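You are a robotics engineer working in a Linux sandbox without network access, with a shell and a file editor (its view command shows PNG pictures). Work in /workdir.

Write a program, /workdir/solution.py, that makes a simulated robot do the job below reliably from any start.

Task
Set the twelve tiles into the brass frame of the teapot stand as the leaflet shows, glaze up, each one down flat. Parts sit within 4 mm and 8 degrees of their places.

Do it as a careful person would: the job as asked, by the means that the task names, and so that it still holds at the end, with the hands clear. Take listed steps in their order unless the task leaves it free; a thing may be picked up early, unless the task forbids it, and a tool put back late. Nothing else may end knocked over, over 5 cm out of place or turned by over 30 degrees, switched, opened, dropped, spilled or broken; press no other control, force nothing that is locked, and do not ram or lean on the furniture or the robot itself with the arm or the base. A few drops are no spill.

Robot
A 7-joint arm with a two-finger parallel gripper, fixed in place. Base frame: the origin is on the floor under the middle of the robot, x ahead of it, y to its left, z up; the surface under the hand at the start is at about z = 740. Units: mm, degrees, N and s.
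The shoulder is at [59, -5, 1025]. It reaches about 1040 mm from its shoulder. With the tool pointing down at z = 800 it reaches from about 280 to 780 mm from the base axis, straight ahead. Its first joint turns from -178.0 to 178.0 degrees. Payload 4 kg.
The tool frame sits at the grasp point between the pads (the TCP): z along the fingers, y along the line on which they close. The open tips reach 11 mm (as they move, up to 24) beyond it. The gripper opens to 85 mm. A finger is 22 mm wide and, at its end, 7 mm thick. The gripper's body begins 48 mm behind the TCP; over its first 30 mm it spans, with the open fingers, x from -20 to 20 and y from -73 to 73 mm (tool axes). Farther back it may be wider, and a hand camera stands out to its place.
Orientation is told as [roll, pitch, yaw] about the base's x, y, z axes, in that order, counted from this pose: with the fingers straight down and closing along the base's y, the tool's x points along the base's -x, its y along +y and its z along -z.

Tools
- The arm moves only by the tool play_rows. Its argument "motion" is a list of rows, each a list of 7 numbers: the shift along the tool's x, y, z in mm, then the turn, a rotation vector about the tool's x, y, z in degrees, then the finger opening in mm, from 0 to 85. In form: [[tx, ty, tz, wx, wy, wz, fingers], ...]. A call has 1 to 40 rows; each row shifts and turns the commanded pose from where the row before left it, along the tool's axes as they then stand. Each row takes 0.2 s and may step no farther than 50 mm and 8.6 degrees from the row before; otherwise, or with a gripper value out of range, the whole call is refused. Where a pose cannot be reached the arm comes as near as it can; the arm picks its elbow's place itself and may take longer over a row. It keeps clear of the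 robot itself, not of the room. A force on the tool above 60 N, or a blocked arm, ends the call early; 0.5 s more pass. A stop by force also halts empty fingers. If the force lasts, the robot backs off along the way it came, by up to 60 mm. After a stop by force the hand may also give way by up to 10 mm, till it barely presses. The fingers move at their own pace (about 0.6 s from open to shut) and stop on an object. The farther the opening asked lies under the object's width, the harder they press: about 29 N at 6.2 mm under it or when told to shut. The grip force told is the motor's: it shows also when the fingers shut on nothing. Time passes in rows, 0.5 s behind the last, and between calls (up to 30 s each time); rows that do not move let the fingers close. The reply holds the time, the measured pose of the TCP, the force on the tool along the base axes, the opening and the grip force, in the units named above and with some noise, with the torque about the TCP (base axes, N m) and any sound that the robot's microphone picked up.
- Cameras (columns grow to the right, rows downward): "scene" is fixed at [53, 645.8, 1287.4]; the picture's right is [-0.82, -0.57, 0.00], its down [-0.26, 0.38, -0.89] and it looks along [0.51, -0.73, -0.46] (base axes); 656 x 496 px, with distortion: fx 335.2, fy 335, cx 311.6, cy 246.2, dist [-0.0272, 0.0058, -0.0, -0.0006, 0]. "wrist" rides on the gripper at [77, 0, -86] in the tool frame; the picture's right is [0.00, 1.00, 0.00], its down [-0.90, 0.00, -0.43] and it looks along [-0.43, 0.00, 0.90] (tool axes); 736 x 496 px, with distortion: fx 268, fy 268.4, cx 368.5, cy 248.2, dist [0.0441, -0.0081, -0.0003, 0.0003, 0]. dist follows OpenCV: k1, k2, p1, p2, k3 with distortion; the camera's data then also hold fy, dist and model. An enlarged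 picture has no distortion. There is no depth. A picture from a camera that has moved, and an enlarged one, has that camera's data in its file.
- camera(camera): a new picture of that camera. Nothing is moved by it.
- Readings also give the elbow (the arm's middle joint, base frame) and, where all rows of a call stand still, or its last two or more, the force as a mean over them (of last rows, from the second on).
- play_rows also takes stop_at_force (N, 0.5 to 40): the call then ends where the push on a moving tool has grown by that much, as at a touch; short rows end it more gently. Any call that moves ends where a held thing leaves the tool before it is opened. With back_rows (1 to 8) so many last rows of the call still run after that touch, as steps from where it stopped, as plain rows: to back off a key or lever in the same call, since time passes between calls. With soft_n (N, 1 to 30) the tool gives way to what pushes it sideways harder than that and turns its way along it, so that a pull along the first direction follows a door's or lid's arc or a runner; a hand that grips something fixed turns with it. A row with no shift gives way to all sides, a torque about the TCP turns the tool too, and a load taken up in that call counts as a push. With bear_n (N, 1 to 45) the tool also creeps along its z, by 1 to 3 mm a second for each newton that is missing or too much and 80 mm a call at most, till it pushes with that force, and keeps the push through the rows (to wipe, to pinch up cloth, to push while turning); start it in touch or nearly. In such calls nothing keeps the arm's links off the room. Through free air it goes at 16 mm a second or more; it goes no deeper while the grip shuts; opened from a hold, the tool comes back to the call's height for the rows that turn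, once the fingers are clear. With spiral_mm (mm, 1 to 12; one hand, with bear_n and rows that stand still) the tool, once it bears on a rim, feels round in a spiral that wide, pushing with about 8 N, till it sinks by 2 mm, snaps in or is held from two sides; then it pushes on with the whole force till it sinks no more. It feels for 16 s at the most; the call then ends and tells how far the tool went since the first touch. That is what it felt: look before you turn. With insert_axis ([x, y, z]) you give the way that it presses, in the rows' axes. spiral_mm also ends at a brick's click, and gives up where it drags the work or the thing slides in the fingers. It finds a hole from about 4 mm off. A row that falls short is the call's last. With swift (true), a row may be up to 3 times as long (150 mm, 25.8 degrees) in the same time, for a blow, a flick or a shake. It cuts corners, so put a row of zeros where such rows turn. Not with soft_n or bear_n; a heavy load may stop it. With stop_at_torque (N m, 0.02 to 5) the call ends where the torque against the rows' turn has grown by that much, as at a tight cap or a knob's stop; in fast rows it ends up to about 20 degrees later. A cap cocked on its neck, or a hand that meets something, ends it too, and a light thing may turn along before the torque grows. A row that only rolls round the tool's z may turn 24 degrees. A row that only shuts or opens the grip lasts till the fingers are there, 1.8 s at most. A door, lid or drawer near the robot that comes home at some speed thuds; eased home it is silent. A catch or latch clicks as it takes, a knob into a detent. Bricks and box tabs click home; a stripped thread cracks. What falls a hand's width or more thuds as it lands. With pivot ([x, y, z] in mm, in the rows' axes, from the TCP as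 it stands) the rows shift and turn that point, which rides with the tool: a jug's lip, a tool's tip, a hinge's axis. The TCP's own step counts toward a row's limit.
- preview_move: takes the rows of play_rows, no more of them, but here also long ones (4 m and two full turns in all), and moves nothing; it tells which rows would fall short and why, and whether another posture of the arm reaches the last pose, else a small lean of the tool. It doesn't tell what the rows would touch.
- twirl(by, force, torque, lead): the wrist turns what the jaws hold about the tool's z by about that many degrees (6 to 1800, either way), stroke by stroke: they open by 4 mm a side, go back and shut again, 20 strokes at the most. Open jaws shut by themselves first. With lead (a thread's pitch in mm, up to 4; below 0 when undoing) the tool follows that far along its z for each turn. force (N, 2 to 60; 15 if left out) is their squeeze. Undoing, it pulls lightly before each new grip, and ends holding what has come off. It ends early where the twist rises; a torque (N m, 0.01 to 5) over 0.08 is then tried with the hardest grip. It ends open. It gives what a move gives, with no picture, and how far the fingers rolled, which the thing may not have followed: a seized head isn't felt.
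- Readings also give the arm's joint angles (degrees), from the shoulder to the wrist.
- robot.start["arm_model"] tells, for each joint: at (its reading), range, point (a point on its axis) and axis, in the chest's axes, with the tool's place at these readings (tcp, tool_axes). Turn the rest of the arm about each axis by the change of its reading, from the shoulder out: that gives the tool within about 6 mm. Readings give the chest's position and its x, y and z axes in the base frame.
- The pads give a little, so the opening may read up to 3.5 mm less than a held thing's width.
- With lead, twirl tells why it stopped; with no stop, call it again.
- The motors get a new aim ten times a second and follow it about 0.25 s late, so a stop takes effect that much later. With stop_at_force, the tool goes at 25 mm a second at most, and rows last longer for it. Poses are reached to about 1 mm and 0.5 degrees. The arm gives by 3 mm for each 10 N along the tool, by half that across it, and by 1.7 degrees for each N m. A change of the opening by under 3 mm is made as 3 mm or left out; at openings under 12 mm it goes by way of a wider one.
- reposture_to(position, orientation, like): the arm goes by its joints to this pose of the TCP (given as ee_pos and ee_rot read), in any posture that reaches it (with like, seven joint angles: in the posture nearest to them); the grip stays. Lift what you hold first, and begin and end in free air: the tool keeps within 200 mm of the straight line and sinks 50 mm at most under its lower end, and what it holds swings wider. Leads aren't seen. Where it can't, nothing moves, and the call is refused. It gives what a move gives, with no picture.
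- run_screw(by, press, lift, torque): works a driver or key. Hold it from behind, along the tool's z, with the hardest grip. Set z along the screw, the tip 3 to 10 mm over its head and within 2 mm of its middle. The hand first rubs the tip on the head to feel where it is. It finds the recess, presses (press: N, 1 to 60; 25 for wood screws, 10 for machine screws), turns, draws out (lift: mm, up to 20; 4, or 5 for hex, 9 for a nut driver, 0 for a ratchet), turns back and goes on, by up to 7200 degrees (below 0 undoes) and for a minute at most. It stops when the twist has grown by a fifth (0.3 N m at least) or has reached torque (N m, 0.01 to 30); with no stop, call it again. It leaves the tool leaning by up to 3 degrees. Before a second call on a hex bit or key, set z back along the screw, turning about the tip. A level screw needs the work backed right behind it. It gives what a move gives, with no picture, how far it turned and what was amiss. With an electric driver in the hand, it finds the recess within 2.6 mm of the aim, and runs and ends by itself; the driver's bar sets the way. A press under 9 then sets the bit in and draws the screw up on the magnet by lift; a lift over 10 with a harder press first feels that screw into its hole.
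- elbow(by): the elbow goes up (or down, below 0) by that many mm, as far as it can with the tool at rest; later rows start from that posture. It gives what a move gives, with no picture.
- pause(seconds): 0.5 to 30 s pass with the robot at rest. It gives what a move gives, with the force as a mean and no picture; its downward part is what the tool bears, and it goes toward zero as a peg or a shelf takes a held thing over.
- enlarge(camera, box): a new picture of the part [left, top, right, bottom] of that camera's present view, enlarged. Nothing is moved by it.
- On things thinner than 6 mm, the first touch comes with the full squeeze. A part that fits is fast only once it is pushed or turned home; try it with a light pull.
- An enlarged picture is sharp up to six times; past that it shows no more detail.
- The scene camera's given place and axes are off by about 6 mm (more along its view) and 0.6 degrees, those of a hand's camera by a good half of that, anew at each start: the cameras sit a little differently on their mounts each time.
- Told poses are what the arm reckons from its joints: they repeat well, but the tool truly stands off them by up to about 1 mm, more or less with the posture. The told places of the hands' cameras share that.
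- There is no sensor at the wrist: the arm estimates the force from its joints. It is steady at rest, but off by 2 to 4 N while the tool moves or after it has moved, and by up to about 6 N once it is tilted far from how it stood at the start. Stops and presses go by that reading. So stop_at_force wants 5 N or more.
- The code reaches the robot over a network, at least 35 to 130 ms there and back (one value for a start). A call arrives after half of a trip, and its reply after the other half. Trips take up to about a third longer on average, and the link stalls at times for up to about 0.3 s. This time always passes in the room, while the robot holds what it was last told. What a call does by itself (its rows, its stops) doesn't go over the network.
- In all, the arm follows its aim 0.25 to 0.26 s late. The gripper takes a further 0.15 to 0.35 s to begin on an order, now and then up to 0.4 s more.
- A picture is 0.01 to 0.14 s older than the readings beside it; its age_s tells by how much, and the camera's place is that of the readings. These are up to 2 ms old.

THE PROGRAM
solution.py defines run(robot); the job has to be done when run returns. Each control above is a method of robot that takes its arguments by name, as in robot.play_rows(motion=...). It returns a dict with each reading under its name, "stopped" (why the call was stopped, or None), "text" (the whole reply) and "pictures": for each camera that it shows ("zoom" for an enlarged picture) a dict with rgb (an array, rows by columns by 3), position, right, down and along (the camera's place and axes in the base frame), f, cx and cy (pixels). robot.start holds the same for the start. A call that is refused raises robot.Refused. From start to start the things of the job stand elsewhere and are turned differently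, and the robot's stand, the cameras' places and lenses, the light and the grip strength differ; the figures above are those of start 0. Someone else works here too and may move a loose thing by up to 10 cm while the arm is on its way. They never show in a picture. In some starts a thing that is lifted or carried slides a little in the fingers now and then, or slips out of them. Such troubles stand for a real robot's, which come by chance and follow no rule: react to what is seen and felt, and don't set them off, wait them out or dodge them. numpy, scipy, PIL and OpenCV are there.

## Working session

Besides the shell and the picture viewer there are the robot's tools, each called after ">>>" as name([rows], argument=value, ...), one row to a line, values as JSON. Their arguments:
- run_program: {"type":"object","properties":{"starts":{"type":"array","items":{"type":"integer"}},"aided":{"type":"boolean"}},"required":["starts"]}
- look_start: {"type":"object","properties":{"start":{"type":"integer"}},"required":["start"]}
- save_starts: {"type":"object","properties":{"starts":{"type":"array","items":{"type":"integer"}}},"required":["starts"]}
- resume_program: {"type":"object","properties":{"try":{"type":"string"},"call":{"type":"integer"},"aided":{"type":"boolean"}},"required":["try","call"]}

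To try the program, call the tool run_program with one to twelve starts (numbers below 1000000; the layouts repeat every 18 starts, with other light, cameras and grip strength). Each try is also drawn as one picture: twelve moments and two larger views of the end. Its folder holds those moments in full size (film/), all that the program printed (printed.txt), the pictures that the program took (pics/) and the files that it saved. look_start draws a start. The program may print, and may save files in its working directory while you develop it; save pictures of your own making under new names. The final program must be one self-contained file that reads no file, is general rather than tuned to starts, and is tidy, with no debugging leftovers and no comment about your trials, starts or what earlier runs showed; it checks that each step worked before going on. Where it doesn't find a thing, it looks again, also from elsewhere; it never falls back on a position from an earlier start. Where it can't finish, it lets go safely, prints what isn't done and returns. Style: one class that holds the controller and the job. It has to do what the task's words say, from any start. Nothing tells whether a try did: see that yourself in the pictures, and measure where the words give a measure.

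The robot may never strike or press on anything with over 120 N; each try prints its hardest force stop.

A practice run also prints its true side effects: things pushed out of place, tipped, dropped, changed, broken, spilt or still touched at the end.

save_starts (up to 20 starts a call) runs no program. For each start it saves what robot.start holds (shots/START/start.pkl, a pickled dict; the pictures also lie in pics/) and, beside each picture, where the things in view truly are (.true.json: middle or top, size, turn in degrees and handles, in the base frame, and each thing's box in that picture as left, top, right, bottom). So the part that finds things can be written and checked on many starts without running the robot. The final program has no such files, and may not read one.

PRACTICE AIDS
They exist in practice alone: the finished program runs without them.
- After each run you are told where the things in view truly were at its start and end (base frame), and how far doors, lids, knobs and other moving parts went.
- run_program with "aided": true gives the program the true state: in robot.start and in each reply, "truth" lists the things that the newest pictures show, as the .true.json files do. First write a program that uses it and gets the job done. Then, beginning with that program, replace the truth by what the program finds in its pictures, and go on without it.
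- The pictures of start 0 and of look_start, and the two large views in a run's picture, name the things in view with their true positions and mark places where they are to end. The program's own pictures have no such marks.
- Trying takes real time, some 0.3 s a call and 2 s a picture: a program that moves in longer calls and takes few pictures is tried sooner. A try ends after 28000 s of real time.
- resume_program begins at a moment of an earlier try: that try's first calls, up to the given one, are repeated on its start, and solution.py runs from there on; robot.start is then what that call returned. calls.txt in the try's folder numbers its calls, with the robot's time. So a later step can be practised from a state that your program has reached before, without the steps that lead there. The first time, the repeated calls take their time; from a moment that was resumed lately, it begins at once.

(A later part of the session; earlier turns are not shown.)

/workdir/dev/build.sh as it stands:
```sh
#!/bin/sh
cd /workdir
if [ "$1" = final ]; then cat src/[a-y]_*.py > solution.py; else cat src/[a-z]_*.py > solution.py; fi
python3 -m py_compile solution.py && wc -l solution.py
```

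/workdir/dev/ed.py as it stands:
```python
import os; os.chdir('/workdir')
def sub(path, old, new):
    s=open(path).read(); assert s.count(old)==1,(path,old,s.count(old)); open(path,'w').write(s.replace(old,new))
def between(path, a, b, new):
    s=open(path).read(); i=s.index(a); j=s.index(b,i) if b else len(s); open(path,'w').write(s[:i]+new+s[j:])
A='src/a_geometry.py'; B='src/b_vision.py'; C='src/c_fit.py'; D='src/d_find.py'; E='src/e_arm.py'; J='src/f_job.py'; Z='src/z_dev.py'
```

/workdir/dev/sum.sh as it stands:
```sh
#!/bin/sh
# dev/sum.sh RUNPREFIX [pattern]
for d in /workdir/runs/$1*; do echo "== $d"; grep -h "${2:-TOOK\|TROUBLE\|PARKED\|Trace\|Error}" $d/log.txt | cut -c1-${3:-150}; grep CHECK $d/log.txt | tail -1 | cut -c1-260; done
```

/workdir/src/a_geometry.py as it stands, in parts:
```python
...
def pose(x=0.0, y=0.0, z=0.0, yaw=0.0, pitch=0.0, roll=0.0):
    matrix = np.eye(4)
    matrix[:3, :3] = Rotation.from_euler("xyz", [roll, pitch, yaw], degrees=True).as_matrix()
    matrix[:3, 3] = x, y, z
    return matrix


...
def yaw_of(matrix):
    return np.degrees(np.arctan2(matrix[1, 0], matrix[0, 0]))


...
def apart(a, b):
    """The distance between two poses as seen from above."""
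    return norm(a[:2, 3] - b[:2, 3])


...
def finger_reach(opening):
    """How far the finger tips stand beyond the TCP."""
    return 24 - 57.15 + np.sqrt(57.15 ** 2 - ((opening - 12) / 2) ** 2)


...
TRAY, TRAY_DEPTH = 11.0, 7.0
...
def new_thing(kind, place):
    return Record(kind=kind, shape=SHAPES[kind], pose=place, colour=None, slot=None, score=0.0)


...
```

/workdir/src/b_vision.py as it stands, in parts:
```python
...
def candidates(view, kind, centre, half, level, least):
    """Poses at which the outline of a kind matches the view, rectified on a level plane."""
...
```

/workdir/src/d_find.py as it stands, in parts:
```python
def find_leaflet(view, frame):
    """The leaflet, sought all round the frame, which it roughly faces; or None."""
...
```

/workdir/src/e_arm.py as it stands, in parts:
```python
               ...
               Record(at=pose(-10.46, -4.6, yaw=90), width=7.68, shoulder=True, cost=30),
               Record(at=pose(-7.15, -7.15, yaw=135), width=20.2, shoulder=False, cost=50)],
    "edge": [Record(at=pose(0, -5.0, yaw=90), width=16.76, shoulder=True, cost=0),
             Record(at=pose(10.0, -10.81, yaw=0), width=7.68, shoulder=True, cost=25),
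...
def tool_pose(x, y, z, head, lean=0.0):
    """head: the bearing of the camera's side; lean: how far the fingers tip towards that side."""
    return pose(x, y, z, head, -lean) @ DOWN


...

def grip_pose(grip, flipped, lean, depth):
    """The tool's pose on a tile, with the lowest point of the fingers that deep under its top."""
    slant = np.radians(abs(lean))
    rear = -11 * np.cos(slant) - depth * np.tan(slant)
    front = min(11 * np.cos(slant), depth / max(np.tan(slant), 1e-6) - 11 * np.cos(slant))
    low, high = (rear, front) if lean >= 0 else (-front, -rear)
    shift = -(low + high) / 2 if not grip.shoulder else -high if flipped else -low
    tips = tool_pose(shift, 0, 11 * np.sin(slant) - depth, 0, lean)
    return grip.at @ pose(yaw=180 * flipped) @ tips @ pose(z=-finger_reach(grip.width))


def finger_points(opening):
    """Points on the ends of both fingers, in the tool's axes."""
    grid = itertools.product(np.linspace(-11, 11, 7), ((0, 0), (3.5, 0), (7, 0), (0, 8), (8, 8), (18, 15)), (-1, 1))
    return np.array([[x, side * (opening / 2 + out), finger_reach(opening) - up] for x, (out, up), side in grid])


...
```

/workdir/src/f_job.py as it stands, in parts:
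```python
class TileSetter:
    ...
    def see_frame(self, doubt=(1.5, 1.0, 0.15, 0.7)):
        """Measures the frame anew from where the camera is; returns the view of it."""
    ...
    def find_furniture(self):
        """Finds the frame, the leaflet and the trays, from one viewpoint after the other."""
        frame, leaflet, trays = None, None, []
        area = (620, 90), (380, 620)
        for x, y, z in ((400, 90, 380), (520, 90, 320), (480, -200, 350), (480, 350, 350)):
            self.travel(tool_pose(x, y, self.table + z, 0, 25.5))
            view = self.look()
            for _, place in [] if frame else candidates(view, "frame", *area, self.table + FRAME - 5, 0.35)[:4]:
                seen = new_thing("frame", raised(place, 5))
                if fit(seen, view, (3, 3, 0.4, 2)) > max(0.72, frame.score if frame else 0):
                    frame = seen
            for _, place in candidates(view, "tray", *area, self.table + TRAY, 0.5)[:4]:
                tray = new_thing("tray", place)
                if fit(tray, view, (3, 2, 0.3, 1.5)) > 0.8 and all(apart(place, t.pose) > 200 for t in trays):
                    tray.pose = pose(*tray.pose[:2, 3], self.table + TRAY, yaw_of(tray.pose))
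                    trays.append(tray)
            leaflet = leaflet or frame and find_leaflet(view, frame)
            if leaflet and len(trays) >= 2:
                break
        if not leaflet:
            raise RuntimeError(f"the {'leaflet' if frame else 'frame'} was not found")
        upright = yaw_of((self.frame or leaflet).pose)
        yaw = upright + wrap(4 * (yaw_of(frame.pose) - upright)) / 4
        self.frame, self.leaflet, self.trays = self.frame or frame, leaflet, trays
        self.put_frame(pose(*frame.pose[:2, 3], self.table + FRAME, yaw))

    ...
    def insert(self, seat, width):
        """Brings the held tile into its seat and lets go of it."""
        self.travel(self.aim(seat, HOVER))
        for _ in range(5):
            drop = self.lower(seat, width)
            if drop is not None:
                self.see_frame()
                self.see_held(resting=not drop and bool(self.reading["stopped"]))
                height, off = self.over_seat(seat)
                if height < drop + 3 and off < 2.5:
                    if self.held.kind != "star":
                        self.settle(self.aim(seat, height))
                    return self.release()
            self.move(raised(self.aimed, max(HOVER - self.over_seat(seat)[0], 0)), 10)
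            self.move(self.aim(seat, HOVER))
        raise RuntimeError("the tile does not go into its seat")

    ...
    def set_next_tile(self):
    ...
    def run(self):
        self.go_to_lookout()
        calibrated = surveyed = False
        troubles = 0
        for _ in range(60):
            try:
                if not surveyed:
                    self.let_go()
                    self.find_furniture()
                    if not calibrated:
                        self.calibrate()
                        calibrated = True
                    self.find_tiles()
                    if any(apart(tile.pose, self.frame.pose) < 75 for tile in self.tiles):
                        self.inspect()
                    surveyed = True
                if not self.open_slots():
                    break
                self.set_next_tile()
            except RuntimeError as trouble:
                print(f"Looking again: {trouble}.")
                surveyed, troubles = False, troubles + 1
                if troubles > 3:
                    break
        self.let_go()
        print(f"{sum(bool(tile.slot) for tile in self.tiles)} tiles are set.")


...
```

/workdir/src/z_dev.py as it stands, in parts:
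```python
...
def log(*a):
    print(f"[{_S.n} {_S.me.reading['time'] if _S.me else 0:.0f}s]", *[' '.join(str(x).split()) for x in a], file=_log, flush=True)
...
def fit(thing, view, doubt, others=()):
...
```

```bash
cd /workdir; dev/sum.sh 011
```

```text
== /workdir/runs/011_start1
[37 81s] TOOK black (713.57 -82.59 759.00 y95.8 t0.0) grip 40.4 cost -21 lean 0 hold [-0.05 0.59 17. ]
[47 94s] TROUBLE in insert the frame is not where it was
[72 145s] TOOK black (714.37 -82.63 759.42 y95.1 t0.0) grip 40.4 cost -21 lean 0 hold [ 0.37 0.15 16.68]
[78 152s] TROUBLE in insert the frame is not where it was
[103 203s] TOOK black (715.38 -82.65 759.42 y94.8 t0.0) grip 40.4 cost -21 lean 0 hold [-0.71 -0.6 16.68]
[110 211s] TROUBLE in insert the frame is not where it was
[135 262s] TOOK black (715.79 -84.14 759.42 y94.9 t0.0) grip 40.4 cost -21 lean 0 hold [-0.68 0.2 16.68]
[141 268s] TROUBLE in insert the frame is not where it was
== /workdir/runs/011_start2
[37 76s] TOOK black (718.61 -83.71 759.00 y22.6 t0.0) grip 40.4 cost -18 lean 0 hold [-0.47 -0.62 17.21]
[57 102s] TOOK black (727.82 -30.62 759.00 y97.6 t0.0) grip 40.4 cost -21 lean 0 hold [-0.55 0.15 17.6 ]
[82 132s] TOOK black (742.12 347.79 759.00 y83.6 t0.0) grip 7.68 cost 19 lean 10 hold [ 6.14 -10.76 21.21]
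[100 156s] TROUBLE in take the fingers did not close on the tile
[122 198s] TOOK black (756.41 474.96 758.24 y-134.6 t4.3) grip 7.68 cost 27 lean 25 hold [ 4.49 11.2 21.8 ]
[129 211s] PARKED (709.42 -82.56 758.32 y90.1 t0.0)
[135 219s] TOOK black (709.31 -83.65 758.32 y90.6 t0.0) grip 40.4 cost -20 lean 0 hold [ 0.14 -0.85 16.98]
[157 250s] TOOK teal (662.67 -33.60 758.32 y98.6 t0.0) grip 16.76 cost -32 lean 0 hold [ 6.03 0.2 13.47]
[180 279s] TOOK teal (663.23 -134.35 758.31 y79.0 t0.0) grip 16.76 cost -33 lean 0 hold [ 5.36 0.33 12.9 ]
[202 308s] TOOK teal (675.48 351.54 758.31 y74.3 t0.0) grip 16.76 cost -30 lean 0 hold [ 5.55 -0.15 14.09]
[221 335s] TOOK teal (681.52 453.59 758.32 y87.4 t0.0) grip 16.76 cost -15 lean 15 hold [ 7.16 0.1 17.76]
[242 368s] TOOK yellow (584.02 -31.22 758.32 y11.9 t0.0) grip 55.0 cost -24 lean 0 hold [-0.21 0.22 13.68]
[264 396s] TOOK blue (583.95 -137.03 757.42 y37.7 t1.2) grip 55.0 cost -23 lean 0 hold [-0.1 0.08 14.09]
[283 420s] TOOK white (596.15 353.09 758.32 y31.8 t0.0) grip 55.0 cost -23 lean 0 hold [ 0.4 0.58 14.57]
[303 445s] TOOK red (602.92 458.46 757.32 y33.6 t0.2) grip 55.0 cost -18 lean 5 hold [ 0. -0.27 14.53]
[315 457s] CHECK 12 c+0.1+0.5/0.98 c-0.0-0.2/0.98 c+0.0-0.1/0.99 s+1.6-1.1/0.95 e+0.1-0.8/0.94 s+0.4-0.4/0.96 e+0.8-0.0/0.98 s-1.1+0.8/0.97 s+0.8-0.8/0.97 e-0.3+0.2/0.96 e-0.0+0.2/0.96 c+0.5+0.7/0.96 J
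== /workdir/runs/011_start3
[38 82s] TOOK black (727.52 -31.76 759.00 y97.5 t0.0) grip 40.4 cost -21 lean 0 hold [ 0.11 0.06 16.8 ]
[63 115s] TOOK black (742.13 -242.05 754.82 y-5.7 t0.0) grip 40.4 cost -14 lean 5 hold [-0.34 -0.3 17.22]
[82 141s] TOOK black (729.85 355.10 759.00 y87.2 t0.0) grip 7.68 cost 19 lean 10 hold [ 7.19 -10.66 21.47]
[108 178s] TOOK black (802.77 452.45 754.81 y93.6 t0.0) grip 7.68 cost 38 lean 35 hold [ -0.89 -11.15 21.55]
[115 190s] PARKED (726.07 -28.11 759.00 y89.8 t0.0)
[121 199s] TOOK black (727.07 -28.06 759.00 y90.2 t0.0) grip 40.4 cost -20 lean 0 hold [-0.04 -0.43 16.6 ]
[141 227s] TOOK teal (663.42 -35.01 759.00 y98.5 t0.0) grip 16.76 cost -32 lean 0 hold [ 5.62 -0.15 14.19]
[163 256s] TOOK teal (663.65 -135.91 758.99 y78.9 t0.0) grip 16.76 cost -33 lean 0 hold [ 5.91 -0.13 13.22]
[182 282s] TOOK teal (663.47 354.55 758.99 y77.9 t0.0) grip 16.76 cost -30 lean 0 hold [ 5.53 0.21 13. ]
[204 316s] TOOK teal (662.87 457.20 759.01 y91.1 t0.0) grip 16.76 cost -20 lean 10 hold [ 7.38 -0.13 16.73]
[222 345s] TOOK yellow (584.58 -32.71 759.00 y11.8 t0.0) grip 55.0 cost -24 lean 0 hold [ 0.01 0.65 13.6 ]
[241 370s] TOOK blue (584.26 -138.15 757.85 y37.6 t1.3) grip 55.0 cost -23 lean 0 hold [-0.38 0.48 14.36]
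[260 396s] TOOK white (584.25 351.45 759.01 y35.4 t0.0) grip 55.0 cost -23 lean 0 hold [-0.16 -0.33 14.29]
[278 421s] TOOK red (584.38 457.03 758.20 y37.2 t0.2) grip 55.0 cost -23 lean 0 hold [ 0.14 0.16 13.4 ]
[294 439s] CHECK 12 s+0.4-0.7/0.97 e+0.4-0.9/0.95 c-0.3-1.0/0.98 s-1.2-0.3/0.95 e-0.5-0.1/0.97 c+0.2+0.4/0.97 s+0.6+0.9/0.90 s+1.3+1.4/0.96 e+1.1+0.2/0.94 e-0.2+0.1/0.95 c+0.1+0.1/0.97 c+0.8-0.4/0.98 J
== /workdir/runs/011_start4
[37 78s] TOOK black (715.42 -87.95 759.00 y98.2 t0.0) grip 40.4 cost -21 lean 0 hold [ 0.79 -0.25 17.1 ]
[58 106s] TOOK black (717.42 303.52 759.00 y90.3 t0.0) grip 40.4 cost -12 lean 10 hold [ 0.11 0.04 16.22]
[81 137s] TROUBLE in take the fingers did not close on the tile
[103 182s] TOOK black (731.62 -296.42 754.72 y-128.7 t0.0) grip 40.4 cost -3 lean 10 hold [ 0.02 0.68 19.06]
[125 212s] TOOK black (731.30 360.82 758.72 y-88.2 t0.0) grip 7.68 cost 32 lean 20 hold [ 1.05 10.56 22.29]
[151 249s] TOOK teal (650.79 -91.81 758.71 y99.2 t0.0) grip 16.76 cost -32 lean 0 hold [ 5.92 0.13 13.4 ]
[174 278s] TOOK teal (652.20 -192.87 758.71 y79.6 t0.0) grip 16.76 cost -32 lean 0 hold [ 6.32 -0.2 13.37]
[195 306s] TOOK teal (650.13 300.00 758.71 y81.0 t0.0) grip 16.76 cost -31 lean 0 hold [ 5.58 0.04 12.8 ]
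[217 338s] TOOK teal (644.88 402.14 758.72 y94.1 t0.0) grip 16.76 cost -31 lean 0 hold [ 6.39 0.45 12.87]
[240 373s] TOOK teal (691.88 105.81 764.91 y88.5 t1.1) grip 16.76 cost -32 lean 0 hold [ 5.65 0.04 13.69]
[259 396s] TOOK yellow (572.06 -90.56 758.72 y12.5 t0.0) grip 55.0 cost -24 lean 0 hold [-0.55 -0.04 13.88]
[277 418s] TOOK blue (573.18 -196.19 758.71 y38.4 t0.0) grip 55.0 cost -23 lean 0 hold [ 0.1 0.13 13.59]
[297 443s] TOOK white (599.52 333.01 758.72 y39.9 t0.0) grip 55.0 cost -23 lean 0 hold [ 0.5 0.17 13.38]
[319 471s] TOOK red (566.06 397.81 758.13 y40.1 t1.0) grip 55.0 cost -23 lean 0 hold [ 0.03 -0.57 13.78]
[331 484s] CHECK 12 c+0.4-0.4/0.97 c-0.1-0.0/0.97 s+1.4-1.3/0.96 e-0.2-0.7/0.97 s+0.2-1.4/0.96 e+1.2-1.0/0.96 c+0.6+0.4/0.97 s-0.4-0.2/0.97 s-1.0-0.4/0.95 e-0.4-0.4/0.96 e-0.0+0.4/0.96 c-0.3-0.4/0.99 J
```

```bash
cd /workdir && cat > dev/lg.sh <<'EOF'
#!/bin/sh
# dev/lg.sh RUN from to
awk -v a=$2 -v b=$3 '{n=substr($1,2)+0; if(n>=a&&n<=b)print}' /workdir/runs/$1*/log.txt | grep -v "${4:-drift}" | sed 's/ q \[.*el [0-9]*//; s/play_rows/P/' | cut -c1-${5:-165}
EOF
chmod +x dev/lg.sh; dev/lg.sh 011_start1 38 47 | grep "see_frame\|TROU"; dev/lg.sh 011_start1 73 78 | grep "see_frame"; echo; dev/lg.sh 011_start2 96 101; echo; dev/lg.sh 011_start4 77 82; grep TILES runs/011_start4/log.txt | tr ']' '\n' | grep -o "'white', '([0-9. -]*"
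```

```text
[39 84s] fit see_frame frame 0.89 (647.45 101.07 764.86 y91.7 t0.1) d [ 0.23 -0.4 0.45 0. 0.07 -0.06] 
[47 94s] fit see_frame frame 0.00 (647.30 100.70 764.41 y92.0 t0.0) d [-0.36 0.16 -0.46 -0. 0.01 0.28] 
[47 94s] TROUBLE in insert the frame is not where it was
[74 148s] fit see_frame frame 0.88 (647.25 100.85 764.83 y91.7 t0.1) d [-0.58 -1.78 0.41 0.02 0.06 0.01] 
[78 152s] fit see_frame frame 0.00 (647.13 100.57 764.50 y92.0 t0.0) d [-0.27 0.13 -0.33 -0. -0. 0.28] 

[96 147s] P 10  [742.0, 483.5, 812.7] [0.2, 25.0, -135.3] w 32.8 f [0.2, 0.9, -0.8]   3.0
[97 151s] fit takeF corner 0.96 (755.71 479.45 759.06 y-89.9 t2.6) d [ 0.9 1.11 0.06 0.26 -2.62 0.45] 
[97 151s] fit takeL corner 0.95 (755.71 479.47 759.00 y-89.9 t0.0) d [ 0.88 1.12 0. -0. -0. 0.35] 
[98 151s] P 3  [743.4, 481.3, 792.1] [0.1, 25.0, -134.9] w 32.8 f [-0.4, 0.4, 0.8]   1.1
[99 152s] P 7 F [743.1, 481.2, 776.1] [0.1, 25.0, -134.9] w 32.8 f [0.3, 0.3, 0.6]   1.6
[100 154s] P 3  [743.5, 481.9, 779.0] [0.3, 25.2, -134.8] w 7.6 f [-2.4, 0.1, 2.9]   2.2
[100 156s] TROUBLE in take the fingers did not close on the tile
[101 156s] P 3  [743.2, 481.7, 778.5] [0.0, 25.2, -134.9] w 14.8 f [-0.4, -0.3, 2.8]   2.7

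[77 127s] P 15  [720.6, -293.5, 813.7] [0.0, 10.1, 95.4] w 52.1 f [-1.0, 1.0, -0.6]   2.9
[78 132s] fit takeF corner 0.99 (723.62 -296.31 756.17 y-129.3 t0.2) d [-1.73 2.02 -2.83 0.2 -0.1 0.17] 
[78 132s] fit takeL corner 0.94 (723.70 -297.64 758.99 y-129.3 t0.0) d [-0.75 2.92 -0.01 0. -0. 0.17] 
[79 132s] P 3  [723.1, -292.5, 791.5] [-0.2, 10.3, 95.9] w 52.1 f [0.1, 2.1, -0.9]   0.9
[80 133s] P 7 F [722.9, -292.8, 774.3] [-0.1, 10.3, 95.4] w 52.1 f [1.5, 0.8, -0.1]   1.8
[81 135s] P 3  [725.5, -293.0, 780.0] [-0.4, 10.3, 95.4] w 0.0 f [-0.7, 0.5, 4.4]   2.1
[81 137s] TROUBLE in take the fingers did not close on the tile
[82 137s] P 3  [725.4, -292.9, 780.4] [-0.5, 10.2, 95.4] w 8.0 f [-0.5, 0.3, -0.9]   2.4
'white', '(571.92 291.79 759.00 
'white', '(599.50 332.92 758.72 
```

```bash
cd /workdir && grep -h "FURNITURE" runs/011_start4/log.txt | cut -c1-400; grep -h "find_furniture" runs/011_start4/log.txt | cut -c1-100 | head -20; grep -h "CHECK" runs/011_start4/log.txt | cut -c1-220 | sed -n '7,10p'; dev/lg.sh 011_start4 225 236 | grep "fit\|CHECK" | cut -c1-190
```

```text
[6 11s] FURNITURE [('frame', '(642.91 109.49 764.00 y88.2 t0.0)'), ('leaflet', '(381.88 117.61 753.64 y92.2 t0.2)'), ('tray', '(638.10 -142.78 751.00 y90.8 t0.0)'), ('tray', '(638.40 348.84 751.00 y93.0 t0.0)'), ('tray', '(619.08 -378.88 751.00 y89.9 t0.0)')]
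[85 145s] FURNITURE [('frame', '(644.37 108.13 763.72 y88.3 t0.0)'), ('leaflet', '(383.24 115.80 743.98 y92.3 t0.2)'), ('tray', '(637.88 -141.75 750.72 y90.8 t0.0)'), ('tray', '(630.87 343.70 750.72 y93.1 t0.0)'), ('tray', '(573.06 -361.43 750.72 y90.1 t0.0)')]
[6 11s] fit find_furniture frame 0.93 (642.91 109.49 774.13 y88.2 t0.1) d [-0.68 5.07 10.13 -0.06 -0
[6 11s] fit find_furniture frame 0.75 (632.37 109.79 773.92 y88.2 t0.5) d [-0.33 3.62 9.92 0.44 -0.1
[6 11s] fit find_furniture frame 0.93 (642.90 109.47 774.15 y88.2 t0.1) d [11.3 5.47 10.15 -0.06 -0.
[6 11s] fit find_furniture frame 0.64 (645.50 122.00 768.73 y88.1 t1.2) d [-0.09 2.5 4.73 -1.16 0.3 
[6 11s] fit find_furniture tray 0.96 (638.10 -142.78 750.51 y90.8 t0.3) d [-1.78 -0.1 -0.49 -0.24 -0
[6 11s] fit find_furniture tray 0.95 (638.40 348.84 753.01 y93.0 t0.3) d [-2.18 -0.27 2.01 0.17 -0.2
[6 11s] fit find_furniture tray 0.80 (570.64 -373.97 752.08 y89.9 t0.2) d [ 1.03 -1.64 1.08 0.07 -0.
[6 11s] fit find_furniture tray 0.83 (619.08 -378.88 746.61 y89.9 t0.5) d [-3.88 -2.08 -4.39 0.27 0.
[85 145s] fit find_furniture frame 0.93 (644.37 108.13 764.20 y88.3 t0.1) d [ 0.15 -0.37 0.48 -0.09 
[85 145s] fit find_furniture frame 0.93 (644.29 108.13 764.36 y88.3 t0.1) d [ 0.47 -10.28 0.64 -0.06
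[85 145s] fit find_furniture tray 0.96 (637.88 -141.75 751.44 y90.8 t0.2) d [-0.75 0.12 0.73 0.06 0.
[85 145s] fit find_furniture tray 0.93 (630.87 343.70 754.47 y93.1 t0.2) d [-1.23 1.21 3.75 -0.02 -0
[85 145s] fit find_furniture tray 0.85 (573.06 -361.43 754.02 y90.1 t0.1) d [ 4.57 -1.06 3.31 -0.04 
[189 297s] CHECK 6 c+0.4-0.2/0.98 c-0.1+0.0/0.97 e-0.9+0.9/0.96 e+0.5+0.0/0.97 c+0.3+0.5/0.97 c-0.3-0.3/0.98 J 1.7 1.8 1.1 1.2
[211 327s] CHECK 7 c+0.4-0.2/0.98 c-0.1+0.0/0.98 e-0.9+0.9/0.96 e+0.6+0.0/0.96 c+0.4+0.5/0.97 e-0.6-0.5/0.96 c-0.3-0.3/0.98 J 1.7 1.8 1.1 1.0
[234 364s] CHECK 7 c+0.4-0.2/0.97 c-0.1+0.1/0.97 e!-0.9+0.9/0.96 e+0.6+0.0/0.97 c+0.3+0.5/0.97 e-0.7-0.5/0.96 e-0.0+0.5/0.96 c-0.3-0.3/0.98 J 1.7 1.8 1.7 1.6
[253 386s] CHECK 8 c+0.4-0.2/0.97 c-0.1+0.1/0.98 e-0.2-0.5/0.96 e+0.6+0.0/0.96 c+0.4+0.5/0.97 e-0.6-0.5/0.96 e-0.0+0.4/0.96 c-0.3-0.3/0.98 J 1.7 1.8 1.7 1.6
[227 353s] fit see_frame frame 0.94 (645.08 108.27 764.22 y88.4 t0.5) d [-0.15 0.28 0.46 -0.37 -0.28 0. ] 
[228 353s] fit see_heldF edge 0.95 (597.96 109.09 764.49 y-91.7 t0.4) d [ 0.26 -0.44 0.83 -0.18 -0.19 -0.07] SEAT [ 0.47 0.12 0.27 -0.37 -0.19 -0.14]
[228 353s] fit see_heldL edge 0.95 (598.54 109.07 763.67 y-91.6 t0.2) d [ 0.27 0.15 0.01 0. -0. 0.04] SEAT [ 0.48 0.71 -0.55 -0.19 -0. -0.03]
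[234 364s] fit see_frame frame 0.99 (645.01 108.46 763.35 y88.4 t0.2) d [ 0.19 0.07 -0.87 0.04 0.16 -0.05] 
[234 364s] fit inspect corner 0.97 (694.16 155.07 763.35 y178.4 t0.0) d [ 0.02 0.01 0. -0. 0. 0.01] SEAT [-0.2 -0.39 0. -0. 0. 0.01]
[234 364s] fit inspect corner 0.97 (595.99 62.14 763.35 y-1.9 t0.0) d [-0.05 -0.01 0. -0. 0. 0.05] SEAT [-0.1 -0.09 0. -0. 0. -0.28]
[234 364s] fit inspect edge 0.96 (691.31 106.22 763.36 y88.6 t0.0) d [ 0. 0. 0.01 -0. -0. 0.01] SEAT [-0.92 0.91 0.01 -0. -0. 0.27]
[234 364s] fit inspect edge 0.97 (646.34 156.24 763.35 y178.2 t0.0) d [ 0.02 0.01 0. 0. -0. 0.01] SEAT [ 0.03 -0.56 0. 0. -0. -0.13]
[234 364s] fit inspect corner 0.97 (598.31 157.75 763.35 y-91.9 t0.0) d [ 0.02 0. 0. 0. 0. -0.01] SEAT [-0.35 -0.48 0. 0. 0. -0.31]
[234 364s] fit inspect edge 0.96 (644.16 60.56 763.36 y-1.7 t0.0) d [ 0.01 -0.02 0.01 -0. 0. -0.02] SEAT [ 0.51 -0.65 0.01 -0. 0. -0.09]
[234 364s] fit inspectF edge 0.97 (597.84 109.78 764.77 y-91.5 t0.2) d [-0.02 -0.31 1.42 0.15 -0.07 0.21] SEAT [ 0.02 0.06 1.42 0.15 -0.07 0.13]
[234 364s] fit inspectL edge 0.96 (597.33 109.80 763.36 y-91.5 t0.0) d [-0.03 -0.82 0.01 -0. -0. 0.19] SEAT [ 0.01 -0.45 0.01 -0. -0. 0.11]
[234 364s] fit inspect corner 0.98 (691.56 59.22 763.35 y88.3 t0.0) d [-0.03 -0. 0. -0. 0. -0. ] SEAT [-0.3 -0.32 0. -0. 0. -0.09]
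[234 364s] CHECK 7 c+0.4-0.2/0.97 c-0.1+0.1/0.97 e!-0.9+0.9/0.96 e+0.6+0.0/0.97 c+0.3+0.5/0.97 e-0.7-0.5/0.96 e-0.0+0.5/0.96 c-0.3-0.3/0.98 J 1.7 1.8 1.7 1.6
[236 367s] fit takeF edge 0.96 (691.88 105.81 764.91 y88.5 t1.1) d [-0.4 -0.58 1.56 -1.07 -0.12 -0.16] SEAT [-1.32 0.33 1.56 -1.07 -0.13 0.12]
[236 367s] fit takeL edge 0.93 (691.06 105.70 763.36 y88.5 t0.0) d [-0.53 0.24 0.01 -0. -0. -0.12] SEAT [-1.45 1.14 0.01 -0. -0.01 0.16]
```

```bash
cd /workdir && PYTHONPATH=dev python3 - <<'EOF'
from ed import *
sub(E,''',
               Record(at=pose(-7.15, -7.15, yaw=135), width=20.2, shoulder=False, cost=50)],''','],')
between(E,'def grip_pose','def finger_points','''def grip_pose(grip, flipped, lean, depth):
    """The tool's pose on a tile, with the pads' ends that deep under its top where they hold it."""
    tips = tool_pose(0, 0, -depth, 0, lean)
    if grip.shoulder:
        slant = np.radians(abs(lean))
        rear = -11 * np.cos(slant) - depth * np.tan(slant)
        front = min(11 * np.cos(slant), depth / max(np.tan(slant), 1e-6) - 11 * np.cos(slant))
        low, high = (rear, front) if lean >= 0 else (-front, -rear)
        tips = pose(-high if flipped else -low, 0, 11 * np.sin(slant)) @ tips
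    return grip.at @ pose(yaw=180 * flipped) @ tips @ pose(z=-finger_reach(grip.width))


''')
sub(J,'''            if drop is not None:
                self.see_frame()
''','''            if drop is not None:
''')
between(J,'''            for _, place in candidates(view, "tray"''','''        if not leaflet:''','''            for _, place in candidates(view, "tray", *area, self.table + TRAY, 0.5)[:4]:
                tray = new_thing("tray", place)
                if fit(tray, view, (3, 2, 0.3, 1.5)) > 0.8:
                    tray.pose = pose(*tray.pose[:2, 3], self.table + TRAY, yaw_of(tray.pose))
                    fit(tray, view, (2, 0.05, 0.02, 0.5))
                    trays.append(tray)
            trays.sort(key=lambda tray: -tray.score)
            trays = trays[:1] + [tray for tray in trays if apart(tray.pose, trays[0].pose) > 200][:1]
            leaflet = leaflet or frame and find_leaflet(view, frame)
            if leaflet and len(trays) == 2 and trays[1].score > 0.87:
                break
''')
sub(J,'''                        calibrated = True
''','''                        calibrated = True
                        self.find_furniture()
''')
sub(J,'''                self.set_next_tile()
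            except RuntimeError as trouble:
                print(f"Looking again: {trouble}.")
                surveyed, troubles = False, troubles + 1
                if troubles > 3:
                    break''','''                self.set_next_tile()
                troubles = 0
            except RuntimeError as trouble:
                print(f"Looking again: {trouble}.")
                surveyed, troubles = False, troubles + 1
                if troubles > 2:
                    break''')
sub(J,'for _ in range(60):','for _ in range(30):')
EOF
dev/build.sh
```

```text
1209 solution.py
```

>>> run_program(starts=[1,5,6,7,8,9,10,11], aided=true)

```text
start 1: the program ran to its end; ended at 418 s after 275 calls; force stops 0; side effects: none; picture: runs/012_start1/film.png
truly, at the start (base frame, mm): brass tile frame middle [646.0, 102.0, 752.0], turned 92.0 degrees; black corner tile middle [709.0, -234.0, 751.0], turned -124.0 degrees; teal edge tile middle [646.0, -184.0, 751.0], turned 77.0 degrees; blue star tile middle [567.0, -185.0, 751.0], turned 81.0 degrees; black corner tile middle [730.0, 305.0, 751.0], turned 87.0 degrees; teal edge tile middle [663.0, 305.0, 751.0], turned 78.0 degrees; white star tile middle [584.0, 302.0, 751.0], turned 80.0 degrees; black corner tile middle [713.0, -82.0, 751.0], turned 96.0 degrees; teal edge tile middle [649.0, -84.0, 751.0], turned 97.0 degrees; yellow star tile middle [570.0, -79.0, 751.0], turned 100.0 degrees; black corner tile middle [735.0, 406.0, 751.0], turned -179.0 degrees; teal edge tile middle [663.0, 407.0, 751.0], turned 91.0 degrees; red star tile middle [584.0, 408.0, 751.0], turned 82.0 degrees; tile leaflet middle [385.0, 121.0, 873.0], turned 89.0 degrees; grey tile tray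 middle [634.0, -134.0, 745.0], turned 88.0 degrees
truly, at the end (base frame, mm): brass tile frame middle [646.0, 102.0, 752.0], turned 92.0 degrees; black corner tile middle [601.0, 53.0, 756.0], turned 3.0 degrees; teal edge tile middle [645.0, 149.0, 756.0], turned -178.0 degrees; blue star tile middle [679.0, 72.0, 756.0], turned 136.0 degrees; black corner tile middle [696.0, 55.0, 756.0], turned 92.0 degrees; teal edge tile middle [648.0, 54.0, 756.0], turned 2.0 degrees; white star tile middle [678.0, 134.0, 756.0], turned 92.0 degrees; black corner tile middle [693.0, 151.0, 756.0], turned -178.0 degrees; teal edge tile middle [694.0, 103.0, 756.0], turned 92.0 degrees; yellow star tile middle [615.0, 133.0, 756.0], turned 137.0 degrees; black corner tile middle [596.0, 148.0, 756.0], turned -88.0 degrees; teal edge tile middle [599.0, 99.0, 756.0], turned -88.0 degrees; red star tile middle [617.0, 70.0, 756.0], turned 46.0 degrees; tile leaflet middle [385.0, 121.0, 873.0], turned 89.0 degrees; grey tile tray middle [634.0, -134.0, 745.0], turned 88.0 degrees; brown tile tray middle [650.0, 355.0, 745.0], turned 90.0 degrees
12 tiles are set.
calls 275 robot 418s real 548s

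start 5: the program ran to its end; ended at 481 s after 311 calls; force stops 0; side effects: none; picture: runs/012_start5/film.png
truly, at the start (base frame, mm): brass tile frame middle [618.0, 161.0, 752.0], turned 96.0 degrees; black corner tile middle [738.0, -140.0, 751.0], turned -113.0 degrees; teal edge tile middle [663.0, -135.0, 751.0], turned 79.0 degrees; blue star tile middle [584.0, -138.0, 751.0], turned 83.0 degrees; black corner tile middle [730.0, 355.0, 751.0], turned 87.0 degrees; teal edge tile middle [663.0, 355.0, 751.0], turned 78.0 degrees; white star tile middle [584.0, 352.0, 751.0], turned 80.0 degrees; black corner tile middle [727.0, -31.0, 751.0], turned 97.0 degrees; teal edge tile middle [663.0, -35.0, 751.0], turned 98.0 degrees; yellow star tile middle [584.0, -32.0, 751.0], turned 102.0 degrees; black corner tile middle [770.0, 569.0, 747.0], turned -12.0 degrees; teal edge tile middle [663.0, 457.0, 751.0], turned 91.0 degrees; red star tile middle [584.0, 458.0, 751.0], turned 82.0 degrees; tile leaflet middle [389.0, 161.0, 873.0], turned 85.0 degrees; brown tile tray middle [650.0, 405.0, 745.0], turned 90.0 degrees
truly, at the end (base frame, mm): brass tile frame middle [618.0, 161.0, 752.0], turned 96.0 degrees; black corner tile middle [576.0, 107.0, 756.0], turned 6.0 degrees; teal edge tile middle [613.0, 207.0, 756.0], turned -174.0 degrees; blue star tile middle [652.0, 132.0, 756.0], turned 140.0 degrees; black corner tile middle [671.0, 119.0, 756.0], turned 96.0 degrees; teal edge tile middle [623.0, 113.0, 756.0], turned 6.0 degrees; white star tile middle [646.0, 195.0, 756.0], turned 97.0 degrees; black corner tile middle [660.0, 215.0, 756.0], turned -173.0 degrees; teal edge tile middle [666.0, 166.0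, 756.0], turned 96.0 degrees; yellow star tile middle [585.0, 189.0, 756.0], turned 141.0 degrees; black corner tile middle [566.0, 203.0, 756.0], turned -84.0 degrees; teal edge tile middle [571.0, 155.0, 756.0], turned -84.0 degrees; red star tile middle [590.0, 125.0, 756.0], turned 52.0 degrees; tile leaflet middle [389.0, 161.0, 873.0], turned 85.0 degrees; grey tile tray middle [650.0, -85.0, 745.0], turned 90.0 degrees; brown tile tray middle [650.0, 405.0, 745.0], turned 90.0 degrees
Looking again: the tile slipped out of the fingers.
12 tiles are set.
calls 311 robot 481s real 631s

start 6: the program ran to its end; ended at 456 s after 299 calls; force stops 0; side effects: none; picture: runs/012_start6/film.png
truly, at the start (base frame, mm): brass tile frame middle [637.0, 119.0, 752.0], turned 180.0 degrees; black corner tile middle [835.0, -249.0, 747.0], turned 43.0 degrees; teal edge tile middle [663.0, -185.0, 751.0], turned 79.0 degrees; blue star tile middle [584.0, -188.0, 751.0], turned 83.0 degrees; black corner tile middle [730.0, 306.0, 751.0], turned 87.0 degrees; teal edge tile middle [663.0, 305.0, 751.0], turned 78.0 degrees; white star tile middle [584.0, 302.0, 751.0], turned 80.0 degrees; black corner tile middle [727.0, -81.0, 751.0], turned 97.0 degrees; teal edge tile middle [663.0, -84.0, 751.0], turned 98.0 degrees; yellow star tile middle [584.0, -82.0, 751.0], turned 102.0 degrees; black corner tile middle [709.0, 387.0, 751.0], turned -19.0 degrees; teal edge tile middle [663.0, 408.0, 751.0], turned 91.0 degrees; red star tile middle [584.0, 408.0, 751.0], turned 82.0 degrees; grey tile tray middle [650.0, -135.0, 745.0], turned 90.0 degrees; tile leaflet middle [385.0, 134.0, 873.0], turned 96.0 degrees
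truly, at the end (base frame, mm): brass tile frame middle [637.0, 119.0, 752.0], turned 180.0 degrees; black corner tile middle [685.0, 72.0, 756.0], turned 89.0 degrees; teal edge tile middle [637.0, 167.0, 756.0], turned 180.0 degrees; blue star tile middle [667.0, 87.0, 756.0], turned 136.0 degrees; black corner tile middle [590.0, 72.0, 756.0], turned 0.0 degrees; teal edge tile middle [638.0, 72.0, 756.0], turned 0.0 degrees; white star tile middle [670.0, 150.0, 756.0], turned 90.0 degrees; black corner tile middle [686.0, 167.0, 756.0], turned -180.0 degrees; teal edge tile middle [685.0, 119.0, 756.0], turned 90.0 degrees; yellow star tile middle [606.0, 151.0, 756.0], turned 134.0 degrees; black corner tile middle [590.0, 167.0, 756.0], turned -90.0 degrees; teal edge tile middle [590.0, 119.0, 756.0], turned -90.0 degrees; red star tile middle [607.0, 89.0, 756.0], turned 44.0 degrees; tile leaflet middle [385.0, 134.0, 873.0], turned 96.0 degrees; brown tile tray middle [650.0, 355.0, 745.0], turned 90.0 degrees; grey tile tray middle [650.0, -135.0, 745.0], turned 90.0 degrees
Looking again: the fingers did not close on the tile.
12 tiles are set.
calls 299 robot 456s real 604s

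start 7: the program ran to its end; ended at 438 s after 289 calls; force stops 0; side effects: none; picture: runs/012_start7/film.png
truly, at the start (base frame, mm): brass tile frame middle [670.0, 184.0, 752.0], turned 82.0 degrees; black corner tile middle [730.0, -184.0, 751.0], turned 32.0 degrees; teal edge tile middle [660.0, -143.0, 751.0], turned 78.0 degrees; blue star tile middle [582.0, -144.0, 751.0], turned 82.0 degrees; black corner tile middle [730.0, 355.0, 751.0], turned 87.0 degrees; teal edge tile middle [663.0, 355.0, 751.0], turned 78.0 degrees; white star tile middle [584.0, 352.0, 751.0], turned 80.0 degrees; black corner tile middle [727.0, -40.0, 751.0], turned 96.0 degrees; teal edge tile middle [662.0, -42.0, 751.0], turned 97.0 degrees; yellow star tile middle [584.0, -38.0, 751.0], turned 101.0 degrees; black corner tile middle [795.0, 547.0, 747.0], turned -160.0 degrees; teal edge tile middle [663.0, 457.0, 751.0], turned 91.0 degrees; red star tile middle [584.0, 458.0, 751.0], turned 82.0 degrees; tile leaflet middle [390.0, 97.0, 873.0], turned 91.0 degrees
truly, at the end (base frame, mm): brass tile frame middle [670.0, 184.0, 752.0], turned 82.0 degrees; black corner tile middle [617.0, 145.0, 756.0], turned -8.0 degrees; teal edge tile middle [678.0, 231.0, 756.0], turned 174.0 degrees; blue star tile middle [697.0, 150.0, 756.0], turned 126.0 degrees; black corner tile middle [710.0, 131.0, 756.0], turned 82.0 degrees; teal edge tile middle [663.0, 138.0, 756.0], turned -9.0 degrees; white star tile middle [707.0, 212.0, 756.0], turned 81.0 degrees; black corner tile middle [725.0, 224.0, 756.0], turned 172.0 degrees; teal edge tile middle [718.0, 178.0, 756.0], turned 82.0 degrees; yellow star tile middle [645.0, 220.0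, 756.0], turned 128.0 degrees; black corner tile middle [629.0, 239.0, 756.0], turned -99.0 degrees; teal edge tile middle [624.0, 191.0, 756.0], turned -98.0 degrees; red star tile middle [636.0, 159.0, 756.0], turned 37.0 degrees; brown tile tray middle [650.0, 405.0, 745.0], turned 90.0 degrees; tile leaflet middle [390.0, 97.0, 873.0], turned 91.0 degrees; grey tile tray middle [649.0, -93.0, 745.0], turned 89.0 degrees
12 tiles are set.
calls 289 robot 438s real 571s

start 8: the program ran to its end; ended at 293 s after 169 calls; force stops 0; side effects: none; picture: runs/012_start8/film.png
truly, at the start (base frame, mm): brass tile frame middle [619.0, -21.0, 752.0], turned -87.0 degrees; black corner tile middle [519.0, 341.0, 751.0], turned -85.0 degrees; teal edge tile middle [594.0, 299.0, 751.0], turned -99.0 degrees; blue star tile middle [673.0, 306.0, 751.0], turned -95.0 degrees; black corner tile middle [520.0, -206.0, 751.0], turned -93.0 degrees; teal edge tile middle [587.0, -205.0, 751.0], turned -102.0 degrees; white star tile middle [666.0, -202.0, 751.0], turned -100.0 degrees; black corner tile middle [534.0, 193.0, 751.0], turned -80.0 degrees; teal edge tile middle [598.0, 199.0, 751.0], turned -79.0 degrees; yellow star tile middle [677.0, 200.0, 751.0], turned -76.0 degrees; black corner tile middle [448.0, -356.0, 747.0], turned 96.0 degrees; teal edge tile middle [587.0, -308.0, 751.0], turned -89.0 degrees; red star tile middle [666.0, -308.0, 751.0], turned -98.0 degrees; grey tile tray middle [609.0, 250.0, 745.0], turned -88.0 degrees
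truly, at the end (base frame, mm): brass tile frame middle [619.0, -21.0, 752.0], turned -87.0 degrees; black corner tile middle [664.0, 29.0, 756.0], turned -177.0 degrees; teal edge tile middle [594.0, 299.0, 751.0], turned -99.0 degrees; blue star tile middle [673.0, 306.0, 751.0], turned -95.0 degrees; black corner tile middle [569.0, 24.0, 756.0], turned -88.0 degrees; teal edge tile middle [666.0, -19.0, 756.0], turned 93.0 degrees; white star tile middle [666.0, -202.0, 751.0], turned -100.0 degrees; black corner tile middle [575.0, -69.0, 756.0], turned 2.0 degrees; teal edge tile middle [645.0, 249.0, 751.0], turned -84.0 degrees; yellow star tile middle [677.0, 200.0, 751.0], turned -76.0 degrees; black corner tile middle [669.0, -67.0, 756.0], turned 92.0 degrees; teal edge tile middle [587.0, -308.0, 751.0], turned -89.0 degrees; red star tile middle [666.0, -308.0, 751.0], turned -98.0 degrees
Looking again: the teal edge is not where it was.
Looking again: the arm fell short of its aim.
Looking again: the arm fell short of its aim.
5 tiles are set.
calls 169 robot 293s real 356s

start 9: the program ran to its end; ended at 306 s after 178 calls; force stops 0; side effects: none; picture: runs/012_start9/film.png
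truly, at the start (base frame, mm): brass tile frame middle [629.0, 83.0, 752.0], turned 96.0 degrees; black corner tile middle [797.0, -210.0, 747.0], turned -94.0 degrees; teal edge tile middle [663.0, -235.0, 751.0], turned 79.0 degrees; blue star tile middle [584.0, -238.0, 751.0], turned 83.0 degrees; black corner tile middle [730.0, 255.0, 751.0], turned 87.0 degrees; teal edge tile middle [663.0, 255.0, 751.0], turned 78.0 degrees; white star tile middle [584.0, 252.0, 751.0], turned 80.0 degrees; black corner tile middle [727.0, -131.0, 751.0], turned 97.0 degrees; teal edge tile middle [663.0, -135.0, 751.0], turned 98.0 degrees; yellow star tile middle [584.0, -132.0, 751.0], turned 102.0 degrees; black corner tile middle [779.0, 451.0, 747.0], turned 8.0 degrees; teal edge tile middle [663.0, 357.0, 751.0], turned 91.0 degrees; red star tile middle [584.0, 358.0, 751.0], turned 82.0 degrees; tile leaflet middle [372.0, 57.0, 873.0], turned 91.0 degrees; brown tile tray middle [650.0, 305.0, 745.0], turned 90.0 degrees
truly, at the end (base frame, mm): brass tile frame middle [629.0, 83.0, 752.0], turned 96.0 degrees; black corner tile middle [587.0, 31.0, 756.0], turned 6.0 degrees; teal edge tile middle [663.0, -235.0, 751.0], turned 79.0 degrees; blue star tile middle [584.0, -238.0, 751.0], turned 83.0 degrees; black corner tile middle [681.0, 41.0, 756.0], turned 96.0 degrees; teal edge tile middle [663.0, 255.0, 751.0], turned 78.0 degrees; white star tile middle [584.0, 252.0, 751.0], turned 80.0 degrees; black corner tile middle [672.0, 136.0, 756.0], turned -174.0 degrees; teal edge tile middle [663.0, -135.0, 751.0], turned 98.0 degrees; yellow star tile middle [584.0, -132.0, 751.0], turned 102.0 degrees; black corner tile middle [791.0, 469.0, 740.0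], turned -27.0 degrees; teal edge tile middle [663.0, 357.0, 751.0], turned 91.0 degrees; red star tile middle [584.0, 358.0, 751.0], turned 82.0 degrees; barrel pump handle middle [223.0, 778.0, 1001.0], turned to -0.0 degrees (shut 0.0, open 40.0); brown tile tray middle [650.0, 305.0, 745.0], turned 90.0 degrees
truly, parts that move: barrel pump handle turns from 0 (shut) to 40 (open) degrees: -0 at the start, -0 to -0 on the way, -0 at the end
Looking again: the fingers did not close on the tile.
Looking again: the arm fell short of its aim.
Looking again: the arm fell short of its aim.
3 tiles are set.
calls 178 robot 306s real 385s

start 10: the program ran to its end; ended at 227 s after 129 calls; force stops 0; side effects: none; picture: runs/012_start10/film.png
truly, at the start (base frame, mm): brass tile frame middle [624.0, 163.0, 752.0], turned 111.0 degrees; black corner tile middle [728.0, -245.0, 747.0], turned 127.0 degrees; teal edge tile middle [663.0, -135.0, 751.0], turned 79.0 degrees; blue star tile middle [584.0, -138.0, 751.0], turned 83.0 degrees; black corner tile middle [723.0, 356.0, 751.0], turned 88.0 degrees; teal edge tile middle [657.0, 354.0, 751.0], turned 79.0 degrees; white star tile middle [578.0, 349.0, 751.0], turned 82.0 degrees; black corner tile middle [727.0, -31.0, 751.0], turned 97.0 degrees; teal edge tile middle [663.0, -35.0, 751.0], turned 98.0 degrees; yellow star tile middle [584.0, -32.0, 751.0], turned 102.0 degrees; black corner tile middle [810.0, 539.0, 747.0], turned 173.0 degrees; teal edge tile middle [654.0, 457.0, 751.0], turned 92.0 degrees; red star tile middle [576.0, 455.0, 751.0], turned 83.0 degrees; tile leaflet middle [385.0, 181.0, 873.0], turned 91.0 degrees; grey tile tray middle [650.0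, -85.0, 745.0], turned 90.0 degrees; brown tile tray middle [643.0, 404.0, 745.0], turned 91.0 degrees
truly, at the end (base frame, mm): brass tile frame middle [624.0, 163.0, 752.0], turned 111.0 degrees; black corner tile middle [651.0, 224.0, 756.0], turned -158.0 degrees; teal edge tile middle [663.0, -135.0, 751.0], turned 79.0 degrees; blue star tile middle [584.0, -138.0, 751.0], turned 83.0 degrees; black corner tile middle [729.0, 340.0, 758.0], turned 137.0 degrees; teal edge tile middle [657.0, 354.0, 751.0], turned 79.0 degrees; white star tile middle [578.0, 349.0, 751.0], turned 82.0 degrees; black corner tile middle [686.0, 137.0, 756.0], turned 111.0 degrees; teal edge tile middle [663.0, -35.0, 751.0], turned 98.0 degrees; yellow star tile middle [584.0, -32.0, 751.0], turned 102.0 degrees; black corner tile middle [810.0, 539.0, 747.0], turned 173.0 degrees; teal edge tile middle [654.0, 457.0, 751.0], turned 92.0 degrees; red star tile middle [576.0, 455.0, 751.0], turned 83.0 degrees; brown tile tray middle [643.0, 404.0, 745.0], turned 91.0 degrees
Looking again: the fingers did not close on the tile.
Looking again: the arm fell short of its aim.
Looking again: the arm fell short of its aim.
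2 tiles are set.
calls 129 robot 227s real 294s

start 11: the program ran to its end; ended at 462 s after 303 calls; force stops 0; side effects: none; picture: runs/012_start11/film.png
truly, at the start (base frame, mm): brass tile frame middle [626.0, 52.0, 752.0], turned 163.0 degrees; black corner tile middle [853.0, -293.0, 747.0], turned 86.0 degrees; teal edge tile middle [657.0, -242.0, 751.0], turned 82.0 degrees; blue star tile middle [578.0, -249.0, 751.0], turned 86.0 degrees; black corner tile middle [738.0, 255.0, 751.0], turned 93.0 degrees; teal edge tile middle [672.0, 248.0, 751.0], turned 84.0 degrees; white star tile middle [594.0, 236.0, 751.0], turned 86.0 degrees; black corner tile middle [715.0, -135.0, 751.0], turned 100.0 degrees; teal edge tile middle [651.0, -141.0, 751.0], turned 101.0 degrees; yellow star tile middle [572.0, -143.0, 751.0], turned 105.0 degrees; black corner tile middle [764.0, 439.0, 747.0], turned -172.0 degrees; teal edge tile middle [661.0, 350.0, 751.0], turned 97.0 degrees; red star tile middle [583.0, 342.0, 751.0], turned 88.0 degrees; tile leaflet middle [372.0, 40.0, 873.0], turned 90.0 degrees; barrel pump handle middle [223.0, 778.0, 1001.0], turned to -0.0 degrees (shut 0.0, open 40.0); brown tile tray middle [654.0, 296.0, 745.0], turned 96.0 degrees
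truly, at the end (base frame, mm): brass tile frame middle [626.0, 52.0, 752.0], turned 163.0 degrees; black corner tile middle [594.0, 113.0, 756.0], turned -107.0 degrees; teal edge tile middle [640.0, 97.0, 756.0], turned 163.0 degrees; blue star tile middle [644.0, 12.0, 756.0], turned 118.0 degrees; black corner tile middle [567.0, 21.0, 756.0], turned -17.0 degrees; teal edge tile middle [611.0, 7.0, 756.0], turned -17.0 degrees; white star tile middle [666.0, 73.0, 756.0], turned 73.0 degrees; black corner tile middle [685.0, 84.0, 756.0], turned 163.0 degrees; teal edge tile middle [672.0, 38.0, 756.0], turned 73.0 degrees; yellow star tile middle [606.0, 91.0, 756.0], turned 117.0 degrees; black corner tile middle [658.0, -8.0, 756.0], turned 73.0 degrees; teal edge tile middle [581.0, 66.0, 756.0], turned -107.0 degrees; red star tile middle [586.0, 31.0, 756.0], turned 73.0 degrees; tile leaflet middle [372.0, 40.0, 873.0], turned 90.0 degrees; grey tile tray middle [641.0, -193.0, 745.0], turned 93.0 degrees; brown tile tray middle [654.0, 296.0, 745.0], turned 96.0 degrees
truly, parts that move: barrel pump handle turns from 0 (shut) to 40 (open) degrees: -0 at the start, -0 to -0 on the way, -0 at the end
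12 tiles are set.
calls 303 robot 462s real 590s
```

```bash
cd /workdir; dev/sum.sh 012 "TROUBLE\|PARKED\|Trace\|Error"
```

```text
== /workdir/runs/012_start1
[274 415s] CHECK 12 s+1.0-0.8/0.93 e-0.3-0.9/0.95 c+0.6-0.9/0.98 s+0.6-0.0/0.94 e+0.7-0.2/0.96 c+0.3-0.1/0.97 s+0.7-0.7/0.92 s+0.6-1.6/0.94 e-0.8-0.3/0.96 e-0.4+0.4/0.92 c+0.5+1.0/0.97 c-0.3-0.6/0.97 J
== /workdir/runs/012_start10
[79 135s] TROUBLE in take the fingers did not close on the tile
[104 182s] TROUBLE in find_tiles the arm fell short of its aim
[128 226s] TROUBLE in find_tiles the arm fell short of its aim
[74 128s] CHECK 2 c-0.1-1.1/0.97 c-0.2+0.1/0.97 J 3.3 3.3 1.5 1.9
== /workdir/runs/012_start11
[90 157s] PARKED (638.48 296.27 759.40 y96.0 t0.0)
[123 204s] PARKED (700.87 -186.54 759.43 y93.2 t0.0)
[302 459s] CHECK 12 s+1.0-1.4/0.95 e-0.7+0.2/0.98 c+0.3-0.2/0.95 s+0.1-0.9/0.97 s-1.6+1.6/0.89 e+0.2-1.2/0.95 e-0.5-0.2/0.94 c+0.3-0.4/0.99 c+0.9+0.6/0.96 s-0.8+0.4/0.94 e+0.2-0.2/0.96 c-0.7-1.2/0.97 J
== /workdir/runs/012_start5
[102 167s] TROUBLE in park the tile slipped out of the fingers
[133 225s] PARKED (619.46 402.30 759.21 y-130.1 t0.0)
[310 478s] CHECK 12 c+0.9-0.4/0.97 c-1.2+0.8/0.97 c-0.4+0.1/0.95 s+0.2-0.8/0.96 e-0.3-0.5/0.96 s-1.3+0.8/0.95 e-0.8-0.3/0.97 s-1.0+1.3/0.95 s-1.0+0.4/0.97 e-0.4+0.6/0.93 e-1.0+0.4/0.96 c-1.2-0.5/0.90 J
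== /workdir/runs/012_start6
[60 106s] TROUBLE in take the fingers did not close on the tile
[298 453s] CHECK 12 c+0.9-0.6/0.98 s+0.7-0.2/0.95 e-0.1-0.2/0.95 c+0.4-0.0/0.96 s-0.6+1.2/0.88 e+0.7+0.1/0.95 c-0.0+0.1/0.98 s-0.1-0.8/0.95 s+0.6-0.9/0.94 e-0.4-0.2/0.97 e+0.2+0.2/0.91 c+0.4+0.6/0.96 J
== /workdir/runs/012_start7
[111 182s] PARKED (724.96 -33.52 759.22 y108.9 t0.0)
[288 435s] CHECK 12 s+0.4-0.6/0.96 e+0.2-0.9/0.97 c+0.3-0.8/0.97 s+0.9+0.1/0.96 e+0.1-0.9/0.92 c+0.2-0.2/0.98 s+1.2-0.9/0.97 s+1.1-1.0/0.88 e+0.0+0.2/0.96 e-0.0-0.2/0.96 c+0.2-0.0/0.98 c+0.4+0.9/0.98 J
== /workdir/runs/012_start8
[144 237s] TROUBLE in take the teal edge is not where it was
[166 285s] TROUBLE in take the arm fell short of its aim
[168 292s] TROUBLE in find_furniture the arm fell short of its aim
[165 279s] CHECK 5 c-0.9+1.1/0.96 e+0.2+0.6/0.93 c+0.3+0.2/0.94 c+0.9+1.1/0.95 c-0.6+0.2/0.95 J 1.7 1.9 1.1 1.5
== /workdir/runs/012_start9
[94 158s] PARKED (706.94 -185.79 758.91 y169.9 t0.0)
[118 195s] TROUBLE in take the fingers did not close on the tile
[149 253s] TROUBLE in find_tiles the arm fell short of its aim
[177 305s] TROUBLE in find_tiles the arm fell short of its aim
[113 186s] CHECK 3 c+0.3-0.1/0.96 c+0.9-0.6/0.97 c-0.4+0.4/0.96 J 1.8 3.3 1.9 1.5
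```

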